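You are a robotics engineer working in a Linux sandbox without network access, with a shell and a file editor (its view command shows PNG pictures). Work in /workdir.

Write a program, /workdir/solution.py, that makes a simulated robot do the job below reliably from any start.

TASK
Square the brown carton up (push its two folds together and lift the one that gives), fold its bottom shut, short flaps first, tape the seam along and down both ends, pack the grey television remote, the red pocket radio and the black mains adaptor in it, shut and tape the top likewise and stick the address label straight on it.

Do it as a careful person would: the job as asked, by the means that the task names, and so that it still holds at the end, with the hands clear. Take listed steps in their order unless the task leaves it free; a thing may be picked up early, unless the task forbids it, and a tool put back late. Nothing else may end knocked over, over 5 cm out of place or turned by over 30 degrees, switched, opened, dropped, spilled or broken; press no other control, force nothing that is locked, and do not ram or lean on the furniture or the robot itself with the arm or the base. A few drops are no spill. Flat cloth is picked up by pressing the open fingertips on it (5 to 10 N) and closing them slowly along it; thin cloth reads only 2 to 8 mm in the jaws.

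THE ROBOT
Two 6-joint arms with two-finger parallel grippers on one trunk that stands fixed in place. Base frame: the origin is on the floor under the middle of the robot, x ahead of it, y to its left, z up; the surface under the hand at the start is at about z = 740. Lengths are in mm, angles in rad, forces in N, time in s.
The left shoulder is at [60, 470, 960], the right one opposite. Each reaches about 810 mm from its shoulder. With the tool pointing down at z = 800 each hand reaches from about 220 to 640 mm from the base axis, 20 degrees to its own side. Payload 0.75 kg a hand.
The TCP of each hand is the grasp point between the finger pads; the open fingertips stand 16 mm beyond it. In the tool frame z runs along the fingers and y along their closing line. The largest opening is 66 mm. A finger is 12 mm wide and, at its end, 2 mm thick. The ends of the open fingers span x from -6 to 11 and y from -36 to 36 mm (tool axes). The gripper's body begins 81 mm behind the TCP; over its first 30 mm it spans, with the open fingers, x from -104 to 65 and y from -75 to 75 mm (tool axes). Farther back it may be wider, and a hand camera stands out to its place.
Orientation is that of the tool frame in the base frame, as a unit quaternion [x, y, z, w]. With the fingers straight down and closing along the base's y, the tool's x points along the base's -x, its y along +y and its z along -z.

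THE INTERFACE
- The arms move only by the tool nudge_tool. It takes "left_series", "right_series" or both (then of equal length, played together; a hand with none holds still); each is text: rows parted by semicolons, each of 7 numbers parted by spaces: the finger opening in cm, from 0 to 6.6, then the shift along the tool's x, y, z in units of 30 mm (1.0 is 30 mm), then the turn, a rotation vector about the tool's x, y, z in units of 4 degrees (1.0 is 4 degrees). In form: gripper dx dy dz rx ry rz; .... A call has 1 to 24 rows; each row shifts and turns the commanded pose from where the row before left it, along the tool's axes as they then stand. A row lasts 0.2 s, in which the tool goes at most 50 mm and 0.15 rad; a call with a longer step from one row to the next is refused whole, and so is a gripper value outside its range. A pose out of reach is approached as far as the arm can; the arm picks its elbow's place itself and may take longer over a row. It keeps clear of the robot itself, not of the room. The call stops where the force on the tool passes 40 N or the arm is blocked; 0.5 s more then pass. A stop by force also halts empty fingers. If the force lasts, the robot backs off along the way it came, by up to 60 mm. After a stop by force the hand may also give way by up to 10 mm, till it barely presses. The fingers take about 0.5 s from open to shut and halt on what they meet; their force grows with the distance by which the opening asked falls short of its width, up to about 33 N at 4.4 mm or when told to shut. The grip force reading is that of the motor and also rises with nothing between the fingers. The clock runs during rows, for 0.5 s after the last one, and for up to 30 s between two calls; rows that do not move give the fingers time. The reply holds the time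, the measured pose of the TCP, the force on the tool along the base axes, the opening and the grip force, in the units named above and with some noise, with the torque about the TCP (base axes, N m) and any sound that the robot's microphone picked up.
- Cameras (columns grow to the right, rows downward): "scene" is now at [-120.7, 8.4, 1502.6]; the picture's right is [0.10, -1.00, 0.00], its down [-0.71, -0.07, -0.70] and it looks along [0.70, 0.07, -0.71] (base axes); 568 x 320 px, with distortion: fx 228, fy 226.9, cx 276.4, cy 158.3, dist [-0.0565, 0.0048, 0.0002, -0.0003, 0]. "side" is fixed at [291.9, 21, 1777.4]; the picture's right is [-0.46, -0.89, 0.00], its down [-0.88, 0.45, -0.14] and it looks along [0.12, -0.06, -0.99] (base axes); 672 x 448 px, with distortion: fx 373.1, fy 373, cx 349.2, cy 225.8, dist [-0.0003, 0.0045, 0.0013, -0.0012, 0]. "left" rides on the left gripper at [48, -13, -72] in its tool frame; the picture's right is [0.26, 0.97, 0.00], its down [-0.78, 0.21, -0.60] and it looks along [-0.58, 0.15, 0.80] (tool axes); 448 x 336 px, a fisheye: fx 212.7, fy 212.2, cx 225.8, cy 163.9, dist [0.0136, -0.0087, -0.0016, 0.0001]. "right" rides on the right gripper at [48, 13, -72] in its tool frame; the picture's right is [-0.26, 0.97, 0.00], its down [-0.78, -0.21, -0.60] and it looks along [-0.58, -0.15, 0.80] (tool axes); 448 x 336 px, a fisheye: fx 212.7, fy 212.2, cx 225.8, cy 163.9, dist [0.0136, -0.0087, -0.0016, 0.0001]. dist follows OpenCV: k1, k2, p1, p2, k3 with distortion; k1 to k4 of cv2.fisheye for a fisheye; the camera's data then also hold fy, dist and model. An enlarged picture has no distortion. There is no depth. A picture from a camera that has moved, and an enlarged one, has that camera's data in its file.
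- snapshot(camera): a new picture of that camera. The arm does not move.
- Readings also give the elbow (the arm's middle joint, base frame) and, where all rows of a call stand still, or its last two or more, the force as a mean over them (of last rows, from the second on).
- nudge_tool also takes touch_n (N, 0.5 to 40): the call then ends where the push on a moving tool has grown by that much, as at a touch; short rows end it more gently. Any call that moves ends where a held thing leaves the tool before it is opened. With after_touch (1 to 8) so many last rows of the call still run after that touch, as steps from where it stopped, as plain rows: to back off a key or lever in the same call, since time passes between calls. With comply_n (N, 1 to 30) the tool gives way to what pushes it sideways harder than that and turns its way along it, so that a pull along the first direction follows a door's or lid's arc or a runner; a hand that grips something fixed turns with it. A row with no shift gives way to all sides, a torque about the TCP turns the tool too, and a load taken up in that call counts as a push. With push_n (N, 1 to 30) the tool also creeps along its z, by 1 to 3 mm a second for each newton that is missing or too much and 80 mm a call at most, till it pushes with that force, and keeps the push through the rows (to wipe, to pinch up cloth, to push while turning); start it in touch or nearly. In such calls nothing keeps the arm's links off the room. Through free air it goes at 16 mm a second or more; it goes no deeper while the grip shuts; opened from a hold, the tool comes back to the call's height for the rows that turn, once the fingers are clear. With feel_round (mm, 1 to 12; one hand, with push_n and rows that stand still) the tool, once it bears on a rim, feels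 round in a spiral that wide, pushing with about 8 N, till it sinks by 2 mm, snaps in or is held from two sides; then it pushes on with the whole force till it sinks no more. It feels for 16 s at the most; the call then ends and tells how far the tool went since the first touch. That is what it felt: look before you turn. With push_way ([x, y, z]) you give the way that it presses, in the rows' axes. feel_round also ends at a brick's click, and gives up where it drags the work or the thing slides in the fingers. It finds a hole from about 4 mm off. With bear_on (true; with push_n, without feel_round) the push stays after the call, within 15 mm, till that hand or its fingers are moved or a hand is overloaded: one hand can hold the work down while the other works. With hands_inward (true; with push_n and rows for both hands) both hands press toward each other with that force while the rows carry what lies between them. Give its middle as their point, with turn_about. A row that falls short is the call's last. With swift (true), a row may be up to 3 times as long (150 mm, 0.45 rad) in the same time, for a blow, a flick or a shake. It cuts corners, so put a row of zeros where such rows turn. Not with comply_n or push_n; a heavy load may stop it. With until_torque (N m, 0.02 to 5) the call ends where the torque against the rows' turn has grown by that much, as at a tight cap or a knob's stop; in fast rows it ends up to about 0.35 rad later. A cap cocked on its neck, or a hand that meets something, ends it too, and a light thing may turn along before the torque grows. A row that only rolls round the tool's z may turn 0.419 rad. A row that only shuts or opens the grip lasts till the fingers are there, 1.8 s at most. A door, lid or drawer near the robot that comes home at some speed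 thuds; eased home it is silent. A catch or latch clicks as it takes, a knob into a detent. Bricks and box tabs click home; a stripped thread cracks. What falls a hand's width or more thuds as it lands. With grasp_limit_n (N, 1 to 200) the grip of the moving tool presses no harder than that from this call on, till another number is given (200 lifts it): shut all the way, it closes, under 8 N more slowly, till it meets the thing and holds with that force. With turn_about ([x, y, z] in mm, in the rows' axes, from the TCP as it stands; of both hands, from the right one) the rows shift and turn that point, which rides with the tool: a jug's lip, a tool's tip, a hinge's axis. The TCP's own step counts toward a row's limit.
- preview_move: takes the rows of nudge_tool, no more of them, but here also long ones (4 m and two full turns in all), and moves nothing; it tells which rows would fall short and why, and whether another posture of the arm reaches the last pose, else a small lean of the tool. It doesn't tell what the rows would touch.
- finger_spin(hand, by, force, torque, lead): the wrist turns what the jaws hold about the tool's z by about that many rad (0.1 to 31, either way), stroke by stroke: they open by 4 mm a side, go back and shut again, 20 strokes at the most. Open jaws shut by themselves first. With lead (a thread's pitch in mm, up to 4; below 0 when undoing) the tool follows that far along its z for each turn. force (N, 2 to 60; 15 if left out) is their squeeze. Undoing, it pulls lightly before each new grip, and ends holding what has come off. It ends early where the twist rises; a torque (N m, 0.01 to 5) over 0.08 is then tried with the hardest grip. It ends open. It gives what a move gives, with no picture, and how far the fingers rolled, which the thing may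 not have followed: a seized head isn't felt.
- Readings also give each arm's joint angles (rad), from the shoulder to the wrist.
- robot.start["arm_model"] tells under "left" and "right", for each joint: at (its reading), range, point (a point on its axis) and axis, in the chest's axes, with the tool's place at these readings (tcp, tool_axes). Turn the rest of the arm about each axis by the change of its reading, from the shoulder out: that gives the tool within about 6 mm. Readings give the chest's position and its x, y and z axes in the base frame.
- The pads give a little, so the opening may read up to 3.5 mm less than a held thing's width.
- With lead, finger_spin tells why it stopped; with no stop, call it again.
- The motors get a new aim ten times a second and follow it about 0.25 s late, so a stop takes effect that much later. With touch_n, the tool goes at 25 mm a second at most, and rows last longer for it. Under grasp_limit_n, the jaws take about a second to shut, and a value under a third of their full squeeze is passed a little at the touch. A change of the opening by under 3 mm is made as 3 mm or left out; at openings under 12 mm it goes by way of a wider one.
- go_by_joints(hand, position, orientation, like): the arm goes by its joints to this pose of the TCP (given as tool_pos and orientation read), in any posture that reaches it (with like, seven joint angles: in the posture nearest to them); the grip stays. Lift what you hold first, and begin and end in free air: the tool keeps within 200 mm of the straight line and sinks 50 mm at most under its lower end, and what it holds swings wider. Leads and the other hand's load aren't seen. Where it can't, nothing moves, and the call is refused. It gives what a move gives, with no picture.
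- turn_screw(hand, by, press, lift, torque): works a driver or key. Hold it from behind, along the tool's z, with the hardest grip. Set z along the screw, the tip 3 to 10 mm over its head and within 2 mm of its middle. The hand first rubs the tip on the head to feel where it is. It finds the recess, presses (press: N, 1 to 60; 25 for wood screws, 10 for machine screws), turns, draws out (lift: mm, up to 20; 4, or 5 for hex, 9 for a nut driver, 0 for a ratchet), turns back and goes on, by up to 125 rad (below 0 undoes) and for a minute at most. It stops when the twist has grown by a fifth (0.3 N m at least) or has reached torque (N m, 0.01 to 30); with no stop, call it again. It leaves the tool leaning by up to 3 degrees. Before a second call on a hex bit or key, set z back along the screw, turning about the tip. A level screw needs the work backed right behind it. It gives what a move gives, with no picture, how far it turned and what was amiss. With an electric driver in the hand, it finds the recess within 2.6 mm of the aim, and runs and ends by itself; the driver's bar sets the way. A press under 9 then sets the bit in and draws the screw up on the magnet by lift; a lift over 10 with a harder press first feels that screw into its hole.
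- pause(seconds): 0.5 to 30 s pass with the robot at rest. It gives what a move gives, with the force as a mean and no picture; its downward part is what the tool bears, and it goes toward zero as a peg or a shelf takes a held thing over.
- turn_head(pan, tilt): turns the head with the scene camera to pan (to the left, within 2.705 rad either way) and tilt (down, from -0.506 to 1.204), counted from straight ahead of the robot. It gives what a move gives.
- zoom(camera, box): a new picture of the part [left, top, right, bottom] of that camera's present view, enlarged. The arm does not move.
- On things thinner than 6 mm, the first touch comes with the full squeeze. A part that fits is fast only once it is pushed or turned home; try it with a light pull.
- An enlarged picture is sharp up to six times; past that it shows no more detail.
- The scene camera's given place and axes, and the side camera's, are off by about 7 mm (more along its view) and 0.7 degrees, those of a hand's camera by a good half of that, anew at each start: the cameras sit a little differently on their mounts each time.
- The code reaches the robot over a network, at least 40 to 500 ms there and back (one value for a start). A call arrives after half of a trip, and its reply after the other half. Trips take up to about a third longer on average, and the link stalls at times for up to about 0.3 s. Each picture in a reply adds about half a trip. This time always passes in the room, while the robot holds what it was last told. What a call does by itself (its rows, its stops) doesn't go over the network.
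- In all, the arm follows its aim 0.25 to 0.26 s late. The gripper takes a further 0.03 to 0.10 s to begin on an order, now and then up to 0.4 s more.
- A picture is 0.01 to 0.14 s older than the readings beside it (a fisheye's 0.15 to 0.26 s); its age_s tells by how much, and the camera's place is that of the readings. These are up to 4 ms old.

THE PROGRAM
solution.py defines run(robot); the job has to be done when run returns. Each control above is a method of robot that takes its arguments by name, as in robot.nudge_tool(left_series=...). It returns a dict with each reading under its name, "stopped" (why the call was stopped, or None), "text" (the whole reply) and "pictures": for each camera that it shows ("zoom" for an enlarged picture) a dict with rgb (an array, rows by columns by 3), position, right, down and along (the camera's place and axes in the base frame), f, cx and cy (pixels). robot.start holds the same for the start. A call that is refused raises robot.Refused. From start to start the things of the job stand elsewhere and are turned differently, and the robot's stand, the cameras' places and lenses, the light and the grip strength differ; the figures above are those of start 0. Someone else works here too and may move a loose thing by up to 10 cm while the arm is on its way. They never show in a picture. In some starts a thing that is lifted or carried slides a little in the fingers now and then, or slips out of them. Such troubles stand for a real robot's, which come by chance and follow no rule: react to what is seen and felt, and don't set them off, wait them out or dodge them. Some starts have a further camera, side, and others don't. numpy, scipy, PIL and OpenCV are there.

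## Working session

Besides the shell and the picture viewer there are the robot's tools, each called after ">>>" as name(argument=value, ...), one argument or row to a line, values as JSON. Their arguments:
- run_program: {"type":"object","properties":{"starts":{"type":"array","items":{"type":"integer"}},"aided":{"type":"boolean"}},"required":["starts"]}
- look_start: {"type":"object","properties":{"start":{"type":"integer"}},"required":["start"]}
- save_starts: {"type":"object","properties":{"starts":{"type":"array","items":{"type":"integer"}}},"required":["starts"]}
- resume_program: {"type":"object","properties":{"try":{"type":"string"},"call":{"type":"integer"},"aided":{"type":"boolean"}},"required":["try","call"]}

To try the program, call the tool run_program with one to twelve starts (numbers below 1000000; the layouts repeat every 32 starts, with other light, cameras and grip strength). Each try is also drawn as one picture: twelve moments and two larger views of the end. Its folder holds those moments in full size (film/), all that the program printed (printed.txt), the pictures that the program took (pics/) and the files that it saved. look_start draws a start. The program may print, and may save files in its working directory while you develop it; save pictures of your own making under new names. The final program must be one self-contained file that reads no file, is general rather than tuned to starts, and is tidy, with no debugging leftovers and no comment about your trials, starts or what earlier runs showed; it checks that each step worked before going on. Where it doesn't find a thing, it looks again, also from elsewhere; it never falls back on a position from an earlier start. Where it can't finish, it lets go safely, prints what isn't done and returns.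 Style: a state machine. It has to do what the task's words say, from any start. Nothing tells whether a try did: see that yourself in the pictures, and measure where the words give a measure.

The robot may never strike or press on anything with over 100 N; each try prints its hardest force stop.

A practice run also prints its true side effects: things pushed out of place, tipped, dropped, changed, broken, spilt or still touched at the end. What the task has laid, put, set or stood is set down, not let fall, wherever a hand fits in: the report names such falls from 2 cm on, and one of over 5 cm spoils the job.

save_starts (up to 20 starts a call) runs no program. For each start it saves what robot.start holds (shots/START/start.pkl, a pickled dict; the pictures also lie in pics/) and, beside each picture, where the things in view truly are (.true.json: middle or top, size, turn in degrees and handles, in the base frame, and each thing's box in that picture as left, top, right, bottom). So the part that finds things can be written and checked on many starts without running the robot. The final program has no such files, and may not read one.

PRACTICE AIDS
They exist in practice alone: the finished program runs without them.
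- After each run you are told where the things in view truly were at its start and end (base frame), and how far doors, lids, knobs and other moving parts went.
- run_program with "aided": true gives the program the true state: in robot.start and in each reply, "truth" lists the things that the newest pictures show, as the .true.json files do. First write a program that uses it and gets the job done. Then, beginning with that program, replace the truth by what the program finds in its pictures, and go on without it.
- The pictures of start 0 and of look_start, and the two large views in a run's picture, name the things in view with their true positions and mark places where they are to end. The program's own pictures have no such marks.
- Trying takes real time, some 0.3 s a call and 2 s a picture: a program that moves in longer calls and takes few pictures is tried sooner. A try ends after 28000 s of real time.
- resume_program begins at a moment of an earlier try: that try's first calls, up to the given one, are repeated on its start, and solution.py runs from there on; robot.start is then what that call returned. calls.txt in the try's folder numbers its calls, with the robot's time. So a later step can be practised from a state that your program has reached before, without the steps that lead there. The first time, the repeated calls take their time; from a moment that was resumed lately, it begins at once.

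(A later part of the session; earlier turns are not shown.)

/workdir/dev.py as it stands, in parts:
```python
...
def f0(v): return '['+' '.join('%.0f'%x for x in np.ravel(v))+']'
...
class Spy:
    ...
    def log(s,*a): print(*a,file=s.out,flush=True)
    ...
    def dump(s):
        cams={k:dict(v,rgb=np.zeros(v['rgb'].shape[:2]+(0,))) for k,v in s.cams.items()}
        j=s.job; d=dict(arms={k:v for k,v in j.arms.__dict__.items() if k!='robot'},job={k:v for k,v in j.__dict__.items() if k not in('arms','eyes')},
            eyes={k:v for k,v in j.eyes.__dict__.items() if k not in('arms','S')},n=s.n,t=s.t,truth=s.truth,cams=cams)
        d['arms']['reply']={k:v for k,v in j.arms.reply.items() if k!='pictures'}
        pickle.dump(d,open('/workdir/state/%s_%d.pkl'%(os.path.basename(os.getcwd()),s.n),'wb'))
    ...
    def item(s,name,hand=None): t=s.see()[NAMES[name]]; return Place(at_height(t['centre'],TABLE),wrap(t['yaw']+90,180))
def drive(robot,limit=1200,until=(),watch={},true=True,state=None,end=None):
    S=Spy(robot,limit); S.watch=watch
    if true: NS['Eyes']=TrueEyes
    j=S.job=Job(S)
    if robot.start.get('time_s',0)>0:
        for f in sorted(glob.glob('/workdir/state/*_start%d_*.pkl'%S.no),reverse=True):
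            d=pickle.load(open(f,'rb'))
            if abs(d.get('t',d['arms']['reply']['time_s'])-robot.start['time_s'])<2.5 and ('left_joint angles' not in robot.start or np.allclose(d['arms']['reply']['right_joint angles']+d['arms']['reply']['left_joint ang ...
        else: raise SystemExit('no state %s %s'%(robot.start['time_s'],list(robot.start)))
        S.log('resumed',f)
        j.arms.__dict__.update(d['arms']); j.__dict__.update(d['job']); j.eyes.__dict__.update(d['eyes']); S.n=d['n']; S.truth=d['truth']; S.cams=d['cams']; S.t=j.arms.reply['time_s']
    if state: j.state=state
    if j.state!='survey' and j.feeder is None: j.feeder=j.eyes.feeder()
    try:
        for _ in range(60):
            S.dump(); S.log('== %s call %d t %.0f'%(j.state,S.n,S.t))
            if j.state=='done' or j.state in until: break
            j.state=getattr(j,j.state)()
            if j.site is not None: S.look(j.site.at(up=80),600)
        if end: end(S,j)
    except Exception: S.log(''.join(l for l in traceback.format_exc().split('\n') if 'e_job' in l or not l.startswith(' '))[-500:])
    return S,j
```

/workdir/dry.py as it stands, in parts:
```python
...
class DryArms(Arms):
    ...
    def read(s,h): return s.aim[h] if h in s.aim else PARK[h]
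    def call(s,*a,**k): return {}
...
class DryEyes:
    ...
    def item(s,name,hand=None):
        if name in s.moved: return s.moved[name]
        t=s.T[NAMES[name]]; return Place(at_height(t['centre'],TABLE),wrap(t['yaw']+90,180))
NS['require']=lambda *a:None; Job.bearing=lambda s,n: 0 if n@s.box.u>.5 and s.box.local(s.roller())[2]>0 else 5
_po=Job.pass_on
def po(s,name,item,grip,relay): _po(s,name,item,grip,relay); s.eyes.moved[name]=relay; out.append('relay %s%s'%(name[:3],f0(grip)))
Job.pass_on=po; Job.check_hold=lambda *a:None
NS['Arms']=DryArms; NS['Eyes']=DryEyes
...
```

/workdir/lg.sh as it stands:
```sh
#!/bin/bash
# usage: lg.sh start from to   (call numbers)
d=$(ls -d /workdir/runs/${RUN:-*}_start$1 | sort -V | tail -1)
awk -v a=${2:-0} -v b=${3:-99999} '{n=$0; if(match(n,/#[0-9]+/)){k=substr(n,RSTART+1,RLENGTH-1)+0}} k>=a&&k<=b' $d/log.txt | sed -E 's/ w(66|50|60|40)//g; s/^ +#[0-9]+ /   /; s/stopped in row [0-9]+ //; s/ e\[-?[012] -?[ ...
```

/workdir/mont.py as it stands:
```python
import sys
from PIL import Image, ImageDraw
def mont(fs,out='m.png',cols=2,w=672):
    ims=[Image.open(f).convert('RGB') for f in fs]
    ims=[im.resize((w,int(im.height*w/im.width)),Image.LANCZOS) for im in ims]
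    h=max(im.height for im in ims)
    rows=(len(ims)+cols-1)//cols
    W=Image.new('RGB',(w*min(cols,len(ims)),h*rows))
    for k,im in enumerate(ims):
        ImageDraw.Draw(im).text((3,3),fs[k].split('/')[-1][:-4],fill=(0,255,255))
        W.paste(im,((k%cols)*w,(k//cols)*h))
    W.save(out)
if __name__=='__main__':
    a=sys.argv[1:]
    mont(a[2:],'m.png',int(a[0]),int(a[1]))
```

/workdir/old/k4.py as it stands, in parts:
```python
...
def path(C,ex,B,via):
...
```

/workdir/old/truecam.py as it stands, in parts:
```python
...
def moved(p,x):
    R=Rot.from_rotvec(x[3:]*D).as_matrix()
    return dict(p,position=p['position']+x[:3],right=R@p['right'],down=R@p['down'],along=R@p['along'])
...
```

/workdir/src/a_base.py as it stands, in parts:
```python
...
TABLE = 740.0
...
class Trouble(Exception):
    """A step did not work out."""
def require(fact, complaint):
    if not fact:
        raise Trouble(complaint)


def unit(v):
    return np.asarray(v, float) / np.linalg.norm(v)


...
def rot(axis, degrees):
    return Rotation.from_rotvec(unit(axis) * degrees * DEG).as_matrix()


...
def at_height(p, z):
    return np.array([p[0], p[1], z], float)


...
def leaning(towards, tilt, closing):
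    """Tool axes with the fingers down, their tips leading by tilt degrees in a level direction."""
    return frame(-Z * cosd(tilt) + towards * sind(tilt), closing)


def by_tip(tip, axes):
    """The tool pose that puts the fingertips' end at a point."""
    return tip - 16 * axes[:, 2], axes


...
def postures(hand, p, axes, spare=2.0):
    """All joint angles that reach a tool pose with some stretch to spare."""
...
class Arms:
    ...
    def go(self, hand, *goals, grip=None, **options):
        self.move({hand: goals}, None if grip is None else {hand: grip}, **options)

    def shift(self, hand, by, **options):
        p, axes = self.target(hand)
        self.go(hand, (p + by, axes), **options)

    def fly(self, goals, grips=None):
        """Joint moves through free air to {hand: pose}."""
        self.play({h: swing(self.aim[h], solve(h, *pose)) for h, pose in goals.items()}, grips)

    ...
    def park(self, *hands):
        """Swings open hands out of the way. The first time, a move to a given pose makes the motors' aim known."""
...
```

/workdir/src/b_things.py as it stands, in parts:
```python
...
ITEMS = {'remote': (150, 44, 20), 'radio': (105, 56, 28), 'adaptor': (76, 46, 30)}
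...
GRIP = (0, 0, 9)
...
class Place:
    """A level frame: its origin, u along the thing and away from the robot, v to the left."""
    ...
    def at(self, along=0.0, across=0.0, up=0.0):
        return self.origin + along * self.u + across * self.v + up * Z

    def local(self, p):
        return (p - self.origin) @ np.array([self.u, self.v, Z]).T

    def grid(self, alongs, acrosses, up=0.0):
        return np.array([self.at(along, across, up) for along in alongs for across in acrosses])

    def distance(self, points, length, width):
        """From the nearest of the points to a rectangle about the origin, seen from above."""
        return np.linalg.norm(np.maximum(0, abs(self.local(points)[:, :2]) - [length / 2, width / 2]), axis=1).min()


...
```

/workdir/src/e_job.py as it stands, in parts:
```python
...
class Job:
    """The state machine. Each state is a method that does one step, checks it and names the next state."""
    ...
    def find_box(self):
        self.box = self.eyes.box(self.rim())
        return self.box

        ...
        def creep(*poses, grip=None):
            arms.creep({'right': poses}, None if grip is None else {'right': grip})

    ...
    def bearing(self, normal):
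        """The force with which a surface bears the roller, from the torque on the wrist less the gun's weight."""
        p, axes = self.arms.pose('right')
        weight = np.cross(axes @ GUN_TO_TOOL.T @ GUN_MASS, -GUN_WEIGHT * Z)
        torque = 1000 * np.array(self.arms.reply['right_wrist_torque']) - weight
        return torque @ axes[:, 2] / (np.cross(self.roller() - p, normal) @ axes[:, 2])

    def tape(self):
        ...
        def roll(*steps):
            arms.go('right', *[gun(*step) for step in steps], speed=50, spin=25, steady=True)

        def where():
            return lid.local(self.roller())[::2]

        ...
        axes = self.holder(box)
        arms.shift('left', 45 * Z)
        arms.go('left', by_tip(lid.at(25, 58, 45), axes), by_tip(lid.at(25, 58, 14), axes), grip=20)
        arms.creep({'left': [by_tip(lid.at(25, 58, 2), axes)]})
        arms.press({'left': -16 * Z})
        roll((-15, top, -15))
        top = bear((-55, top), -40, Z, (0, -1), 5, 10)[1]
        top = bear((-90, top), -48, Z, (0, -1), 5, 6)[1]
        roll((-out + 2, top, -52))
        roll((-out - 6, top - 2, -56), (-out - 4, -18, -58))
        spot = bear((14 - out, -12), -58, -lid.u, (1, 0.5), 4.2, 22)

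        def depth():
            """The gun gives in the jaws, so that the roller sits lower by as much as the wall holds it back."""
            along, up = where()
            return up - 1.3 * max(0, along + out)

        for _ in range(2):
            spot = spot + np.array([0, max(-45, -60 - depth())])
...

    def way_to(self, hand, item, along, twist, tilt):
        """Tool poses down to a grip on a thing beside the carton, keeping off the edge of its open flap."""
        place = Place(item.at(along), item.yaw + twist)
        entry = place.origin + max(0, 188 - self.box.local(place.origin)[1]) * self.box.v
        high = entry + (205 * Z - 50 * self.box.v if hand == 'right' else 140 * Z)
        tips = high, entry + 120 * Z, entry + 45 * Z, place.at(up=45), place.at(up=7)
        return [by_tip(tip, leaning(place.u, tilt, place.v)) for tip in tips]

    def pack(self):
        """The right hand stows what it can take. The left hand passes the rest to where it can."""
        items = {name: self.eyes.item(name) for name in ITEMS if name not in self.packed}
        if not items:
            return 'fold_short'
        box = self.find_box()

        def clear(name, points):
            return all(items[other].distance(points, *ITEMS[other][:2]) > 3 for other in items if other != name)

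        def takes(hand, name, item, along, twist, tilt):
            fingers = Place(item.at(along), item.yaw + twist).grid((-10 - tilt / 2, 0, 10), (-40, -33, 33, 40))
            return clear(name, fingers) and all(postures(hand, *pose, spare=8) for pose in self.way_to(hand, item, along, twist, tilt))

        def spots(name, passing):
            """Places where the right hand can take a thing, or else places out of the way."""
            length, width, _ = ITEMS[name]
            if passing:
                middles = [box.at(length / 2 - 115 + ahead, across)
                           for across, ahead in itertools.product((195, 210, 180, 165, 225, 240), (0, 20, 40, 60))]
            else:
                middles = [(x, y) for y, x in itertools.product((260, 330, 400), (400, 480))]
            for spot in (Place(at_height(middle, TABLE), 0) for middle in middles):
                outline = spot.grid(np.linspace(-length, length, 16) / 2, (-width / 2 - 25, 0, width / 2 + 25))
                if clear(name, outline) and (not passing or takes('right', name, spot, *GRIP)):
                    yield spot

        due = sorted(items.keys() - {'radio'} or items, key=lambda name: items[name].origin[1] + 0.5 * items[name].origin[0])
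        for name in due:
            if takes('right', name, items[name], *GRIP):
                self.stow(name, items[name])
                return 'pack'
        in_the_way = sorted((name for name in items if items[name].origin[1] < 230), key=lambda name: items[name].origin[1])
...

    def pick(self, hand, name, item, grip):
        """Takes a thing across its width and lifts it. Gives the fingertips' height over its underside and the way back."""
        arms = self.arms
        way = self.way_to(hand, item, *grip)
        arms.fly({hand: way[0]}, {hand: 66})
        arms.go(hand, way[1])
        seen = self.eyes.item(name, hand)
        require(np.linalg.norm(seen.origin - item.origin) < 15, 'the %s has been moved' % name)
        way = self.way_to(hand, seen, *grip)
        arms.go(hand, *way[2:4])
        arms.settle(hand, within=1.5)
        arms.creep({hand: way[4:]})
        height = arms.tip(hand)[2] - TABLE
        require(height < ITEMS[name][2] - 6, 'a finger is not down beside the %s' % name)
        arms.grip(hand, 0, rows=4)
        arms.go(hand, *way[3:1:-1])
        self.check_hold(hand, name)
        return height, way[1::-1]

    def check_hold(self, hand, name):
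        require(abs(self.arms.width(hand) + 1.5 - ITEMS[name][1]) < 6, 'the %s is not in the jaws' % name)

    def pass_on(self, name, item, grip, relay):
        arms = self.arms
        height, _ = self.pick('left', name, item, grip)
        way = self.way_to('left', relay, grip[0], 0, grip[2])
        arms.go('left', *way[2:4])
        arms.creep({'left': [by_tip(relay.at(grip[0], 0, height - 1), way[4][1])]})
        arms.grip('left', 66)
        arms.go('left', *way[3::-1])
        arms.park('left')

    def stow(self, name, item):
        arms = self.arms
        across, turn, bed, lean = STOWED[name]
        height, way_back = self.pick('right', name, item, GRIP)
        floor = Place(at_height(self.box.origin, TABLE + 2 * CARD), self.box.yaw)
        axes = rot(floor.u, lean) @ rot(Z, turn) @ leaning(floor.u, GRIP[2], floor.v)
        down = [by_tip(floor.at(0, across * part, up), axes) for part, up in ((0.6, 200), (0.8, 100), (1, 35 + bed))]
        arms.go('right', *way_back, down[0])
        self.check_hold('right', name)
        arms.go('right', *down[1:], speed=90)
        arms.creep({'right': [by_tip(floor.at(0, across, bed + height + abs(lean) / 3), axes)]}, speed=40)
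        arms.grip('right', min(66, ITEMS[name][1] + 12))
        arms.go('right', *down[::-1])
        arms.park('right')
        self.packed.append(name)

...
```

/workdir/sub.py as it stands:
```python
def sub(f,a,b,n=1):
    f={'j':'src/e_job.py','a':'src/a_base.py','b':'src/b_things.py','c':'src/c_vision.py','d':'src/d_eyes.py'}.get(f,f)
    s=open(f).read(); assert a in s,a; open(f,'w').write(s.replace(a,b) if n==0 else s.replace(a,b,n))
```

View /workdir/m.png

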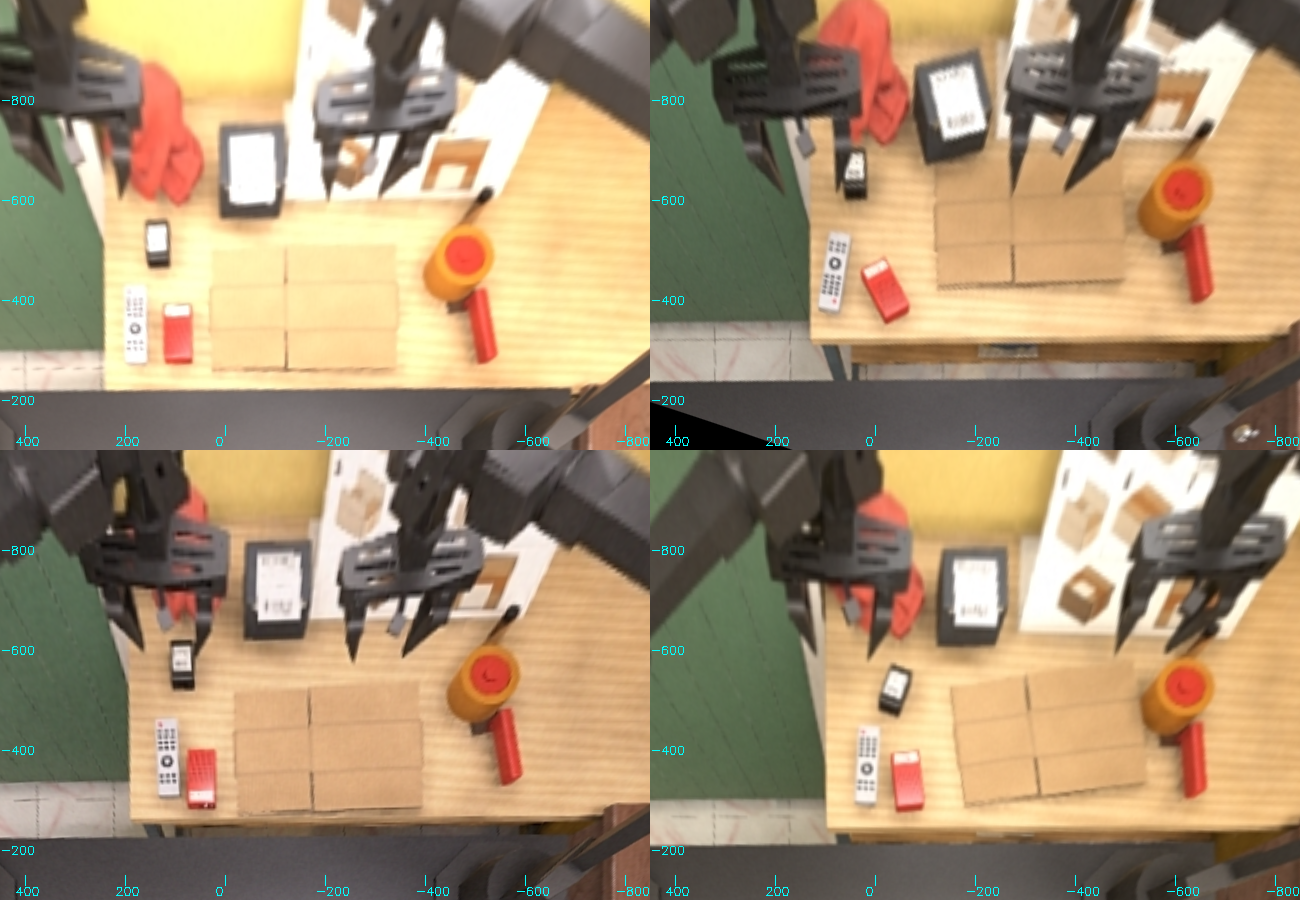

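```bash
cd /workdir; python3 - <<'E'
from sub import sub
s=open('src/e_job.py').read()
a=s.index("    def way_to(self")
b=s.index("    def pick(self")
s=s[:a]+'''    def way_to(self, hand, item, along, twist, tilt):
        """Tool poses down to a grip on a thing beside the carton, keeping off the edge of its open flap."""
        place = Place(item.at(along), item.yaw + twist)
        across = self.box.local(place.origin)[1]
        entry = place.origin + np.sign(across) * max(0, 188 - abs(across)) * self.box.v
        high = entry + (205 * Z - 50 * self.box.v if hand == 'right' else 140 * Z)
        tips = high, entry + 120 * Z, entry + 45 * Z, place.at(up=45), place.at(up=7)
        return [by_tip(tip, leaning(place.u, tilt, place.v)) for tip in tips]

    def pack(self):
        """The right hand stows what it can take, and the left passes it the rest. The radio goes in last, on top."""
        items = {name: self.eyes.item(name) for name in ITEMS if name not in self.packed}
        if not items:
            return 'fold_short'
        box = self.find_box()

        def clear(name, points):
            return all(items[other].distance(points, *ITEMS[other][:2]) > 3 for other in items if other != name)

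        def takes(hand, name, item, along, twist, tilt):
            fingers = Place(item.at(along), item.yaw + twist).grid((-10 - tilt / 2, 0, 10), (-40, -33, 33, 40))
            return clear(name, fingers) and all(postures(hand, *pose, spare=8) for pose in self.way_to(hand, item, along, twist, tilt))

        def relays(name):
            length, width, _ = ITEMS[name]
            for across, ahead in itertools.product((195, 210, 180, 165, 225, 240), (0, 20, 40, 60)):
                relay = Place(at_height(box.at(length / 2 - 115 + ahead, across), TABLE), 0)
                outline = relay.grid(np.linspace(-length, length, 16) / 2, (-width / 2 - 10, 0, width / 2 + 10))
                if clear(name, outline) and takes('right', name, relay, *GRIP):
                    yield relay

        due = sorted(items.keys() - {'radio'} or items, key=lambda name: items[name].origin[1] + 0.5 * items[name].origin[0])
        in_the_way = [name for name in items if name not in due and box.local(items[name].origin)[1] > 0]
        for names in due, in_the_way:
            for name in names:
                if takes('right', name, items[name], *GRIP):
                    if name in due:
                        self.stow(name, items[name])
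                    else:
                        self.shift_item('right', name, items[name], GRIP, Place(at_height(box.at(10, -205), TABLE), 0))
                    return 'pack'
            for off, name, twist, tilt in itertools.product((0, 0.1, -0.1, 0.2, -0.2, 0.3, -0.3), names, (0, -12, -24), (0, 10, 20, 30, 38)):
                grip = off * ITEMS[name][0], twist, tilt
                if (ITEMS[name][1] < 50 or not twist) and takes('left', name, items[name], *grip):
                    for relay in relays(name):
                        if takes('left', name, relay, grip[0], 0, tilt):
                            self.shift_item('left', name, items[name], grip, relay)
                            return 'pack'
        raise Trouble('there is no room to take the things')

'''+s[b:]
a=s.index("    def pass_on(self")
b=s.index("    def stow(self")
s=s[:a]+'''    def shift_item(self, hand, name, item, grip, spot):
        arms = self.arms
        height, way_back = self.pick(hand, name, item, grip)
        way = self.way_to(hand, spot, grip[0], 0, grip[2])
        over_carton = way_back + way[:2] if hand == 'right' else []
        arms.go(hand, *over_carton, *way[2:4])
        self.check_hold(hand, name)
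        arms.creep({hand: [by_tip(spot.at(grip[0], 0, height - 1), way[4][1])]})
        arms.grip(hand, 66)
        arms.go(hand, *way[3::-1])
        arms.park(hand)

'''+s[b:]
open('src/e_job.py','w').write(s)
sub('dry.py',"""_po=Job.pass_on
def po(s,name,item,grip,relay): _po(s,name,item,grip,relay); s.eyes.moved[name]=relay; out.append('relay %s%s'%(name[:3],f0(grip)))
Job.pass_on=po;""","""_po=Job.shift_item
def po(s,hand,name,item,grip,relay): _po(s,hand,name,item,grip,relay); s.eyes.moved[name]=relay; out.append('relay %s%s'%(name[:3],f0(grip) if hand=='left' else 'R'))
Job.shift_item=po;""")
E
ALL=1 python3 dry.py $(seq 0 28) | sed -E 's/(square|stand|fold_long|tape|return_gun|turn_over)[01]:[0-9]+ [^|]*\|?//g; s/\[0 0 0\]//g; s/(pack1.*things).*/\1/; s/ +/ /g' | cut -c1-90 | paste - - 
```

```text
0 592 [350 -195] rem | ada | rad	1 590 [399 -195] rem[0 0 20] | rad | radR | ada[0 0 20]
2 570 [350 -195] rem | ada | rad	3 545 [395 -195] rem[0 0 10] | ada[0 0 10]
4 566 [407 -195] ada[0 -24 38] | rem[15 -12 10] | rad[0 0 10]	5 567 [373 -195] radR | rem | ada[0 0 30]
6 511 [426 -195] radR | rem[0 0 10] | ada[0 -12 38] | 	7 594 [359 -195] rem | ada[0 0 20] | rad
8 618 [377 -195] rem[0 0 20] | rad | radR | ada[0 0 20]	9 594 [350 -195] rem | ada | rad
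10 555 [405 -195] radR | rem | ada[0 -12 38]	11 592 [350 -195] rem | ada | rad
12 596 [371 -195] rem[0 0 10] | radR | ada[0 0 20]	13 572 [375 -195] ada[0 0 20] | rem[30 0 10]
14 594 [356 -195] rem | ada[0 0 10] | rad	15 619 [387 -195] rem[0 0 20] | rad | radR | ada[0 0 38]
16 618 [386 -195] ada[0 0 30] | rad | radR | rem	17 595 [361 -195] rem[0 0 10] | ada[0 0 30] | rad
18 593 [350 -195] rem | ada | rad	19 592 [350 -195] rem | ada | rad
20 593 [350 -195] rem[0 -12 0] | ada | rad	21 428 [386 -224] ada[0 0 38] | 
22 573 [388 -195] rem | ada[0 -12 30]	23 428 [375 -227] ada[0 -12 38] | 
24 592 [402 -195] ada[0 -24 38] | rad[0 0 10] | radR | rem	25 568 [368 -195] radR | rem | ada[0 0 10]
26 594 [373 -195] rem[0 0 20] | rad | radR | ada[0 0 30]	27 596 [364 -195] radR | rem | ada[0 0 10]
28 571 [375 -195] rem | ada[0 0 20]	
```

>>> resume_program(
  try="050_start13",
  call=164,
  aided=true,
)

```text
start 13: the program ran to its end; ended at 672 s after 257 calls; force stops 0; side effects: none; picture: runs/058_start13/film.png
truly, at the start (base frame, mm): brown carton middle [383.0, -131.0, 742.0], turned -88.0 degrees; grey television remote middle [367.0, 111.0, 750.0], turned -88.0 degrees; brown carton inside top [343.0, -132.0, 818.0], turned -88.0 degrees; red pocket radio middle [323.0, 44.0, 754.0], turned 89.0 degrees; black mains adaptor middle [545.0, 80.0, 755.0], turned -90.0 degrees; address label middle [629.0, -100.0, 815.0], turned -90.0 degrees; brown carton back wall middle [388.0, -280.0, 751.0], turned to 178.0 degrees (shut 90.0, open 0.0); brown carton back bottom flap middle [304.0, -283.0, 751.0], turned to 0.0 degrees (shut 90.0, open 0.0); brown carton front bottom flap middle [299.0, -133.0, 742.0], turned to 0.0 degrees (shut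 90.0, open 0.0); brown carton left wall middle [381.0, -96.0, 748.0], turned to 2.0 degrees (shut 90.0, open 0.0); brown carton back top flap middle [471.0, -278.0, 751.0], turned to 0.0 degrees (shut 90.0, open 0.0); brown carton right bottom flap middle [309.0, -318.0, 744.0], turned to -0.0 degrees (shut 90.0, open 0.0); brown carton left bottom flap middle [302.0, -98.0, 748.0], turned to 0.0 degrees (shut 90.0, open 0.0); brown carton front top flap middle [466.0, -128.0, 742.0], turned to 0.0 degrees (shut 90.0, open 0.0); brown carton left top flap middle [461.0, -93.0, 748.0], turned to 0.0 degrees (shut 90.0, open 0.0); label feeder middle [655.0, -100.0, 777.0], turned -90.0 degrees
truly, at the end (base frame, mm): brown carton middle [407.0, -94.0, 787.0], turned -11.0 degrees; grey television remote middle [400.0, -130.0, 757.0], turned -99.0 degrees; brown carton inside top [392.0, -169.0, 748.0], turned -11.0 degrees; red pocket radio middle [381.0, -167.0, 787.0], turned -15.0 degrees; black mains adaptor middle [387.0, -208.0, 760.0], turned -102.0 degrees; address label middle [629.0, -100.0, 815.0], turned -90.0 degrees; red tape gun middle [459.0, -509.0, 769.0], turned 10.0 degrees; brown carton back wall middle [373.0, -244.0, 787.0], turned to 88.4 degrees (shut 90.0, open 0.0); brown carton back top flap middle [380.0, -207.0, 833.0], turned to 90.3 degrees (shut 90.0, open 0.0)
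truly, parts that move: brown carton back wall turns from 90 (shut) to 0 (open) degrees: 178 at the start, 88.2 to 178 on the way, 88.4 at the end; brown carton back bottom flap turns from 90 (shut) to 0 (open) degrees: 0 at the start, 0 to 90.1 on the way, 90 at the end; brown carton front bottom flap turns from 90 (shut) to 0 (open) degrees: 0 at the start, 0 to 90.2 on the way, 90 at the end; brown carton left wall turns from 90 (shut) to 0 (open) degrees: 2 at the start, 2 to 91.8 on the way, 91.6 at the end; brown carton back top flap turns from 90 (shut) to 0 (open) degrees: 0 at the start, -28.8 to 90.4 on the way, 90.3 at the end; brown carton right bottom flap turns from 90 (shut) to 0 (open) degrees: -0 at the start, -0 to 89.9 on the way, 89.7 at the end; brown carton left bottom flap turns from 90 (shut) to 0 (open) degrees: 0 at the start, 0 to 89.9 on the way, 89.7 at the end; brown carton front top flap turns from 90 (shut) to 0 (open) degrees: 0 at the start, -19.1 to 90.3 on the way, 90.3 at the end
```

```bash
cd /workdir; W=200 ./lg.sh 13 164 600 | sed -E 's/ F\[[^]]*\]//g' | grep -E "stow.*(rem|rad|ada)|:134 |fold_long|STOP|Troub|==|heard" | sed -E 's/\|[LR]\[[^]]*\]( e\[[^]]*\])?//g' | cut -c1-130
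```

```text
== pack call 183 t 318
#197 stow:442  w45 || in[386 -183 748] y-12 sq92 bt-29 ft-12 ada[384 -192 955] y-12
#198 stow:444  w45 || in[386 -183 748] y-12 sq92 bt-29 ft-12 ada[381 -204 791] y-12
#199 stow:445  w45 || in[386 -183 748] y-12 sq92 bt-29 ft-12 ada[381 -205 769] y-13
#200 stow:446  w58 || in[386 -183 748] y-12 sq92 bt-29 ft-12 ada[380 -206 761] y-13
== pack call 203 t 347
== pack call 221 t 370
== pack call 238 t 392
#251 stow:442  w43 || in[385 -185 748] y-12 sq92 bt-29 ft-11 rem[389 -162 950] y-12
#252 stow:444  w43 || in[385 -185 748] y-12 sq92 ft-14 rem[390 -149 783] y-12
#253 stow:445  w43 || in[384 -181 748] y-13 sq92 ft-19 rem[392 -145 766] y-12 ada[378 -205 760] y-14
#254 stow:446  w56 || in[384 -179 748] y-13 sq92 ft-17 rem[394 -143 757] y-11 ada[375 -218 761] y-11
== pack call 257 t 421
#269 stow:442  w55 || in[384 -179 748] y-13 sq92 bt-29 ft-14 rad[386 -180 951] y78
#270 stow:444  w55 || in[384 -179 748] y-13 sq92 bt-29 ft-14 rad[385 -186 820] y78
#271 stow:445  w55 || in[384 -179 748] y-13 sq92 bt-29 ft-14 rad[387 -185 792] y77
#272 stow:446  || in[384 -179 748] y-13 sq92 bt-29 ft-14 rad[383 -181 788] y78
#273 stow:447  || in[384 -179 748] y-13 sq92 bt-29 ft-14 rad[376 -179 788] y80 ada[375 -218 760] y-11
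#274 stow:448  || in[384 -179 748] y-13 sq92 bt-29 rad[374 -178 788] y80
== pack call 275 t 453
== fold_short call 276 t 453
#293 crease_short:134  w44 || in[387 -181 748] y-10 sq92 bt-28 ft-14 lt87
#311 crease_short:134  w44 || in[394 -183 748] y-11 sq92 bt-28 ft-14 lt87 rt87
== fold_long call 313 t 549
#315 fold_long:160   || in[394 -183 748] y-11 sq92 bt-28 ft-14 lt87 rt87
#316 fold_long:161  
#317 fold_long:163   || in[394 -180 748] y-11 sq92 bt-18 ft-14 lt87 rt87
#318 fold_long:163   || in[395 -175 748] y-11 sq92 bt-5 ft-3 lt87 rt87
#319 fold_long:163  w59  || in[396 -176 748] y-12 sq92 bt15 ft17 lt87 rt87
#320 fold_long:163  w59  || in[396 -177 748] y-12 sq92 bt33 ft35 lt88 rt88
#321 fold_long:163  w59  || in[396 -177 748] y-12 sq92 bt52 ft61 lt88
#322 fold_long:163  w59  || in[396 -177 748] y-12 sq92 bt75 ft78
#323 fold_long:164  w59  || in[396 -176 748] y-12 sq92 ft82
#324 fold_long:165  || in[395 -176 748] y-11 sq92 ft84
#325 fold_long:166  || in[395 -176 748] y-11 sq92
#326 fold_long:167 
#327 fold_long:168  || in[395 -175 748] y-11 sq92
#328 fold_long:169 
== take_gun call 329 t 575
== tape call 337 t 589
   heard: rip
   heard: snap, rip
   heard: rip
   heard: rip
   heard: rip
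   heard: rip
   heard: rip
   heard: rip
   heard: rip, rip
   heard: rip
   heard: rip
   heard: rip
   heard: rip
   heard: rip
   heard: rip
   heard: snap
== return_gun call 413 t 654
== label call 421 t 672
```

```bash
cd /workdir; W=200 ./lg.sh 13 337 413 | sed -E 's/ F\[[^]]*\]//g; s/ sq92//; s/ w22//' | grep -v "heard: rip$" | cut -c1-110 | head -24; d=runs/058_start13/pics; ls $d/*zoom.png | sort -V | tail -42 | head -40 > /tmp/l; python3 mont.py 3 448 $(sed -n '3p;4p;6p;8p;11p;14p;30p;36p' /tmp/l) $(ls $d/*zoom.png | sort -V | tail -1)
```

```text
#339 tape:232 gun[1 5 -1] a0 T-0.00 d-11 |R[141 -4 -48] e[-2 1 -10]
#341 tape:233 gun[0 4 -1] a-0 T0.03 d-8 |R[137 0 -56] e[2 1 -6]
#343 tape:234 gun[2 7 -2] a1 T-0.45 d20 |R[116 -0 -53] e[6 -4 -1]
#345 tape:234 gun[3 11 -2] a2 T-0.68 d31 |R[113 -1 -53] e[8 -7 1]
   heard: snap, rip
#347 tape:235 gun[2 12 -2] a2 T-0.86 d57 |R[111 -0 -26] e[5 -4 -1]
#349 tape:238 gun[3 14 -2] a3 T-0.68 d46 |R[109 -0 2] e[5 -4 -1] || in[394 -175 748] y-12
#351 tape:238 gun[3 11 -2] a2 T-0.32 d21 |R[104 0 8] e[4 -3 1]
#353 tape:238 gun[3 14 -2] a3 T-0.32 d22 |R[103 0 9] e[4 -3 -2]
#355 tape:238 gun[3 11 -2] a2 T-0.03 d4 |R[98 2 14]
#357 tape:246 gun[2 6 -1] a1 T0.21 d-13 |R[100 6 12] e[3 -2 18]
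#359 tape:246 gun[1 4 -1] a-0 T0.32 d-25 |R[102 6 10] e[5 -6 25]
#361 tape:246 gun[0 4 -1] a0 T0.31 d-28 |R[102 5 10] e[5 -8 27] || in[394 -174 748] y-12
#363 tape:248 gun[-0 -3 4] a-2 T0.83 d-59 |R[60 5 7] e[5 -5 22]
#365 tape:249 gun[-1 -4 4] a-2 T0.82 d-51 |R[39 6 7] e[4 -4 23]
#367 tape:251 |L[319 -167 885] e[-3 3 -2]
#369 tape:252 |L[432 -121 854] e[0 3 1] w20
#371 tape:253 |L[433 -122 842] w20
#373 tape:254 |L[432 -122 841] w20
#375 tape:255 gun[2 1 3] a-1 T-0.38 d12 |R[2 10 10] e[4 -3 24]
   heard: rip, rip
#377 tape:256 gun[4 9 1] a2 T-0.65 d28 |R[-39 7 5] e[6 0 14]
#379 tape:257 gun[4 10 1] a3 T-0.50 d23 |R[-78 7 3] e[5 1 13]
#381 tape:258 gun[5 10 2] a3 T-0.72 d44 |R[-111 8 3] e[5 2 10]
```

View /workdir/m.png

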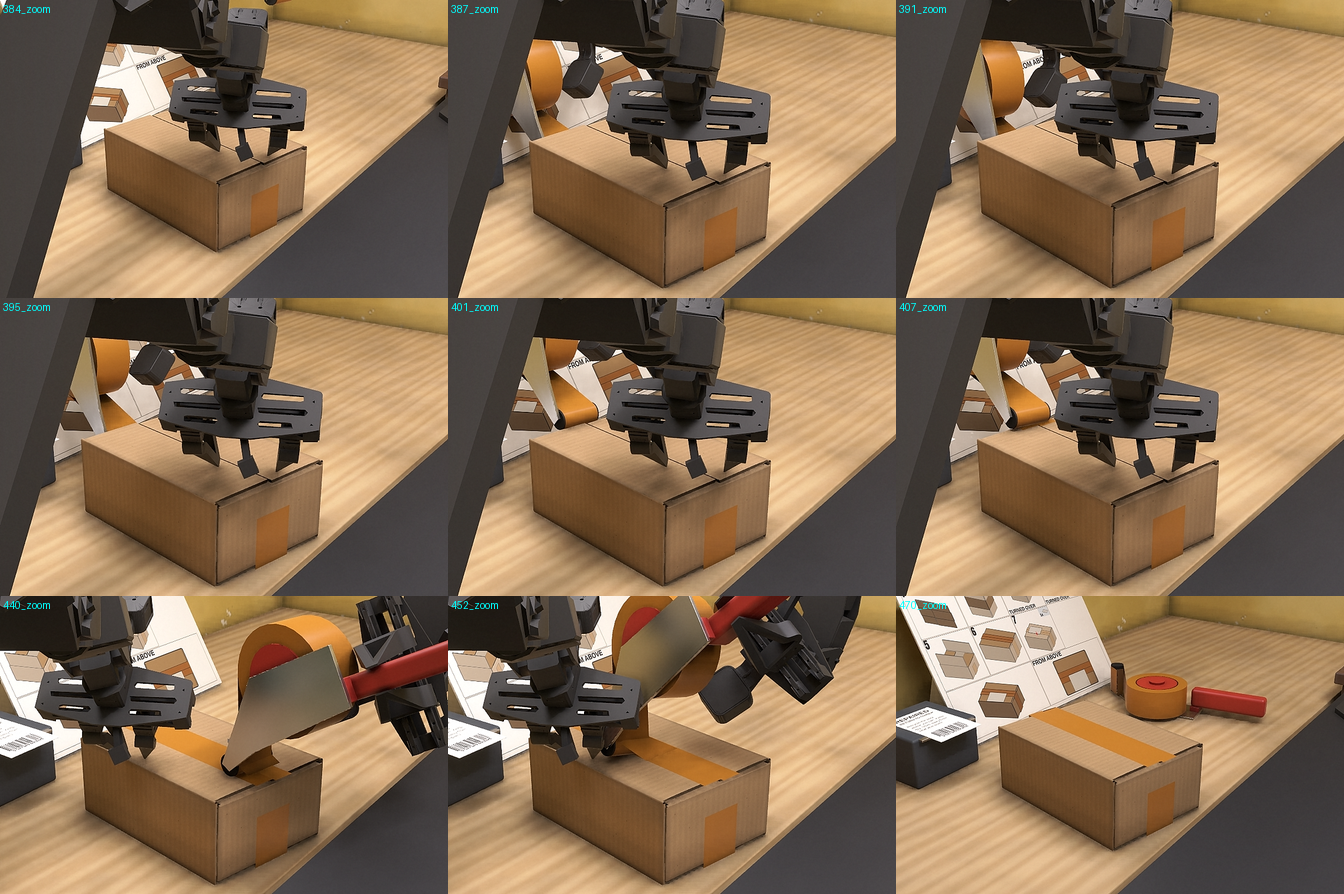

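```bash
cd /workdir; W=200 ./lg.sh 13 381 413 | sed -E 's/ sq92//; s/ w22//' | grep -v "heard: rip$" | cut -c1-140; echo; RUN=040 W=200 ./lg.sh 13 93 133 | sed -E 's/ F\[[^]]*\]//g; s/ sq92//; s/ w22//' | grep -v "heard: rip$" | cut -c1-110
```

```text
#381 tape:258 gun[5 10 2] a3 T-0.72 d44 |R[-111 8 3] e[5 2 10] F[6 4 8]
#383 tape:259 gun[5 12 1] a3 T-0.76 d46 |R[-119 7 0] e[4 4 10] F[3 2 10]
#385 tape:260 gun[5 12 1] a3 T-0.42 d33 |R[-107 6 -1] e[1 3 6] F[-4 -4 -11] || in[394 -174 748] y-11
#387 tape:260 gun[5 13 1] a4 T-0.17 d15 |R[-99 4 -0] e[2 3 5] F[-6 -4 -13]
#389 tape:260 gun[5 7 1] a2 T-0.07 d7 |R[-90 4 3] e[2 2 5] F[-4 -4 -13]
#391 tape:260 gun[5 7 1] a2 T-0.10 d7 |R[-88 5 4] e[2 2 5] F[-6 -4 -13]
#393 tape:269 gun[6 11 2] a3 T-0.81 d46 |R[-81 8 2] e[3 2 11] F[-7 -5 12]
#395 tape:269 gun[5 12 1] a3 T-0.86 d47 |R[-79 8 -1] e[5 2 11] F[-8 -5 12]
#397 tape:274 gun[6 20 0] a5 T-1.00 d68 |R[-72 10 -3] e[2 2 14] F[-6 -3 -1]
#399 tape:274 gun[5 28 -1] a7 T-1.15 d75 |R[-63 12 -7] e[3 2 17] F[-7 -2 3] w23
#401 tape:274 gun[7 40 -3] a11 T-1.43 d91 |R[-56 12 -11] e[3 0 18] F[-10 -4 15] w24
#403 tape:274 gun[6 51 -4] a14 T-1.52 d103 |R[-51 14 -16] e[1 1 21] F[-13 -7 20] w25
#405 tape:277 gun[3 75 -8] a21 T-1.48 d87 |R[-109 13 -31] e[7 1 17] F[8 4 12] w28 || in[394 -173 748] y-11
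   heard: snap
#407 tape:278 gun[6 -3 -16] a-1 T0.19 d-5 |R[-143 -4 49] e[-3 0 -5] F[-0 -1 -16]
#409 tape:279 |L[433 -123 904] e[-0 -1 -8] F[-1 2 -8] w20 || in[392 -169 748] y-11
#411 tape:280 |L[332 403 1054] e[3 2 -1] F[12 -2 5]
== return_gun call 413 t 654

#95 tape:225 gun[-3 4 -4] a0 T-0.01 d12 |R[144 -1 -50] e[-2 2 -11] || in[360 -158 901] y-8 ft3
#96 tape:226 gun[-3 5 -3] a0 T-0.02 d6 |R[135 0 -57] e[2 2 -8]
#97 tape:227 gun[-1 12 -3] a2 T-0.67 d42 |R[116 -2 -52] e[7 -5 0]
#98 tape:228 gun[-1 11 -4] a2 T-0.70 d43 |R[116 -2 -24] e[8 -4 -2]
#99 tape:231 gun[-1 12 -4] a2 T-0.37 d18 |R[111 -2 7] e[6 -4 1] || in[360 -157 901] y-8 ft3
#100 tape:231 gun[-1 11 -3] a2 T-0.23 d14 |R[108 -1 10] e[4 -2 0]
#101 tape:231 gun[-1 12 -3] a2 T-0.09 d5 |R[106 -1 12] e[4 -0 -2]
#102 tape:231 gun[-1 10 -4] a2 T0.09 d-2 |R[102 -1 12] e[4 0 -3]
#103 tape:239 gun[-2 2 -3] a-1 T0.52 d-32 |R[97 2 10] e[3 -3 14]
#104 tape:242 gun[-3 -1 -3] a-1 T0.51 d-30 |R[55 3 8] e[4 -2 13]
#105 tape:243 gun[-3 1 -3] a-1 T0.46 d-29 |R[35 4 9] e[4 -1 13]
#106 tape:245 |L[290 -153 956] e[0 2 -3]
#107 tape:246 |L[393 -105 923] w20 || in[360 -158 901] y-8 ft3
#108 tape:247 |L[394 -104 915] w20 || in[360 -159 901] y-8 ft2
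#109 tape:248 |L[394 -104 916] w20
   heard: rip, rip
#110 tape:249 gun[-1 0 -2] a-1 T-0.14 d12 |R[-9 6 10] e[2 -1 15] || in[360 -158 901] y-8 ft2
   heard: rip, rip
#111 tape:250 gun[1 3 -1] a1 T-0.43 d13 |R[-46 4 9] e[4 0 12]
#112 tape:251 gun[2 4 -1] a1 T-0.49 d27 |R[-83 6 9] e[3 1 11]
#113 tape:252 gun[1 -0 -2] a-0 T0.19 d-22 |R[-125 4 0] e[2 2 9]
#114 tape:253 gun[1 -1 -1] a-0 T0.35 d-22 |R[-132 4 -18] e[3 5 5] || in[360 -158 901] y-8 ft3
#115 tape:254 gun[1 -7 0] a-2 T0.69 d-41 |R[-121 5 -14] e[-3 4 5]
#116 tape:254 gun[-1 -14 -1] a-4 T0.71 d-48 |R[-116 5 -12] e[-3 3 4]
#117 tape:254 gun[-2 -18 -1] a-5 T0.78 d-51 |R[-112 4 -11] e[-3 3 4] w23
#118 tape:263 gun[-2 -21 -2] a-6 T0.97 d-64 |R[-111 4 -45] e[0 3 3] w23 || in[360 -157 901] y-8 ft3
#119 tape:263 gun[-3 -22 -2] a-7 T0.75 d-47 |R[-109 3 -43] e[1 4 1] w23
   heard: snap
#120 tape:268 gun[-2 -22 -2] a-6 T0.67 d-40 |R[-108 5 -41] e[-1 4 4] w23
#121 tape:271 gun[-2 -22 -2] a-6 T0.31 d-20 |R[-140 6 -54] e[3 5 4] w23
#122 tape:272 gun[-2 -23 -2] a-6 T0.25 d-3 |R[-142 -2 51] e[-3 1 -2] w23
#123 tape:273 |L[394 -104 979] e[0 1 -7] w20 || in[360 -155 901] y-8 ft2
#124 tape:274 |L[333 402 1055] e[4 1 1]
== return_gun call 125 t 223
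#126 return_gun:281 gun[-4 -10 -5] a-4 T0.10 d4 |R[466 -420 1179] e[-0 1 -6] || in[360 -155 901] y-8
#127 return_gun:282 gun[-3 -8 -5] a-3 T0.05 d-9 |R[466 -420 981]
#128 return_gun:283 gun[-4 -9 -5] a-4 T0.03 d-4 |R[464 -421 966]
#129 return_gun:284 gun[2 -1 1] a-1 T-0.06 d0 |R[392 -538 748]
#130 return_gun:285 |R[391 -539 746]
#131 return_gun:286 |R[390 -539 836] e[-3 -1 -2]
#132 return_gun:287 |R[327 -536 1055] e[-2 3 0]
== turn_over call 133 t 242
```

```bash
cd /workdir; python3 - <<'E'
from sub import sub
sub('j',"""        roll((-out + 2, top, -52))
        roll((-out - 6, top - 2, -56), (-out - 4, -18, -58))
""","""        for near in np.arange(2, -40, -6) - out:
            roll((near, top, -53))
            if self.bearing(Z) < 1.2:
                break
        roll((near - 5, top - 2, -56), (min(near - 2, -out - 4), -20, -58))
        require(where()[1] < -10, 'the roller has not come off the lid')
""")
s=open('dev.py').read()
s=s.replace("def drive(","""def peek(j,hand,target,pos,zoom=None):
    a=j.arms; sg=1 if hand=='right' else -1; L=unit([-.58,-.15*sg,.8]); c=np.array([48,13*sg,-72.]); d=unit(np.array(target,float)-pos); best=None
    R0=Rotation.align_vectors([d],[L])[0].as_matrix()
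    for r in range(0,360,15):
        R=rot(d,r)@R0; p=pos-R@c
        for q in postures(hand,p,R,10):
            sc=abs(q-a.aim[hand]).sum()+3*R[2,2]
            if p[2]>860 and (best is None or sc<best[0]): best=(sc,p,R)
    a.fly({hand:(best[1]+60*Z,best[2])}); a.go(hand,best[1:]); a.grip(hand,66)
    p=a.call('snapshot',camera=hand)['pictures'][hand]
    if zoom: a.call('zoom',camera=hand,box=[int(226-zoom),int(164-zoom*.75),int(226+zoom),int(164+zoom*.75)])
    a.shift(hand,60*Z); a.park(hand)
def drive(""")
open('dev.py','w').write(s)
E
cat > solution.py <<'E'
import sys; sys.path.insert(0,'/workdir')
from dev import *
def end(S,j):
    b=j.find_box(); peek(j,'right',b.at(113,0,-40),b.at(230,-130,110),90); S.dump(); S.log('end',S.n)
def run(robot):
    drive(robot,1200,until=('label',),end=end)
E
python3 dry.py 13
```

```text
(no output)
```

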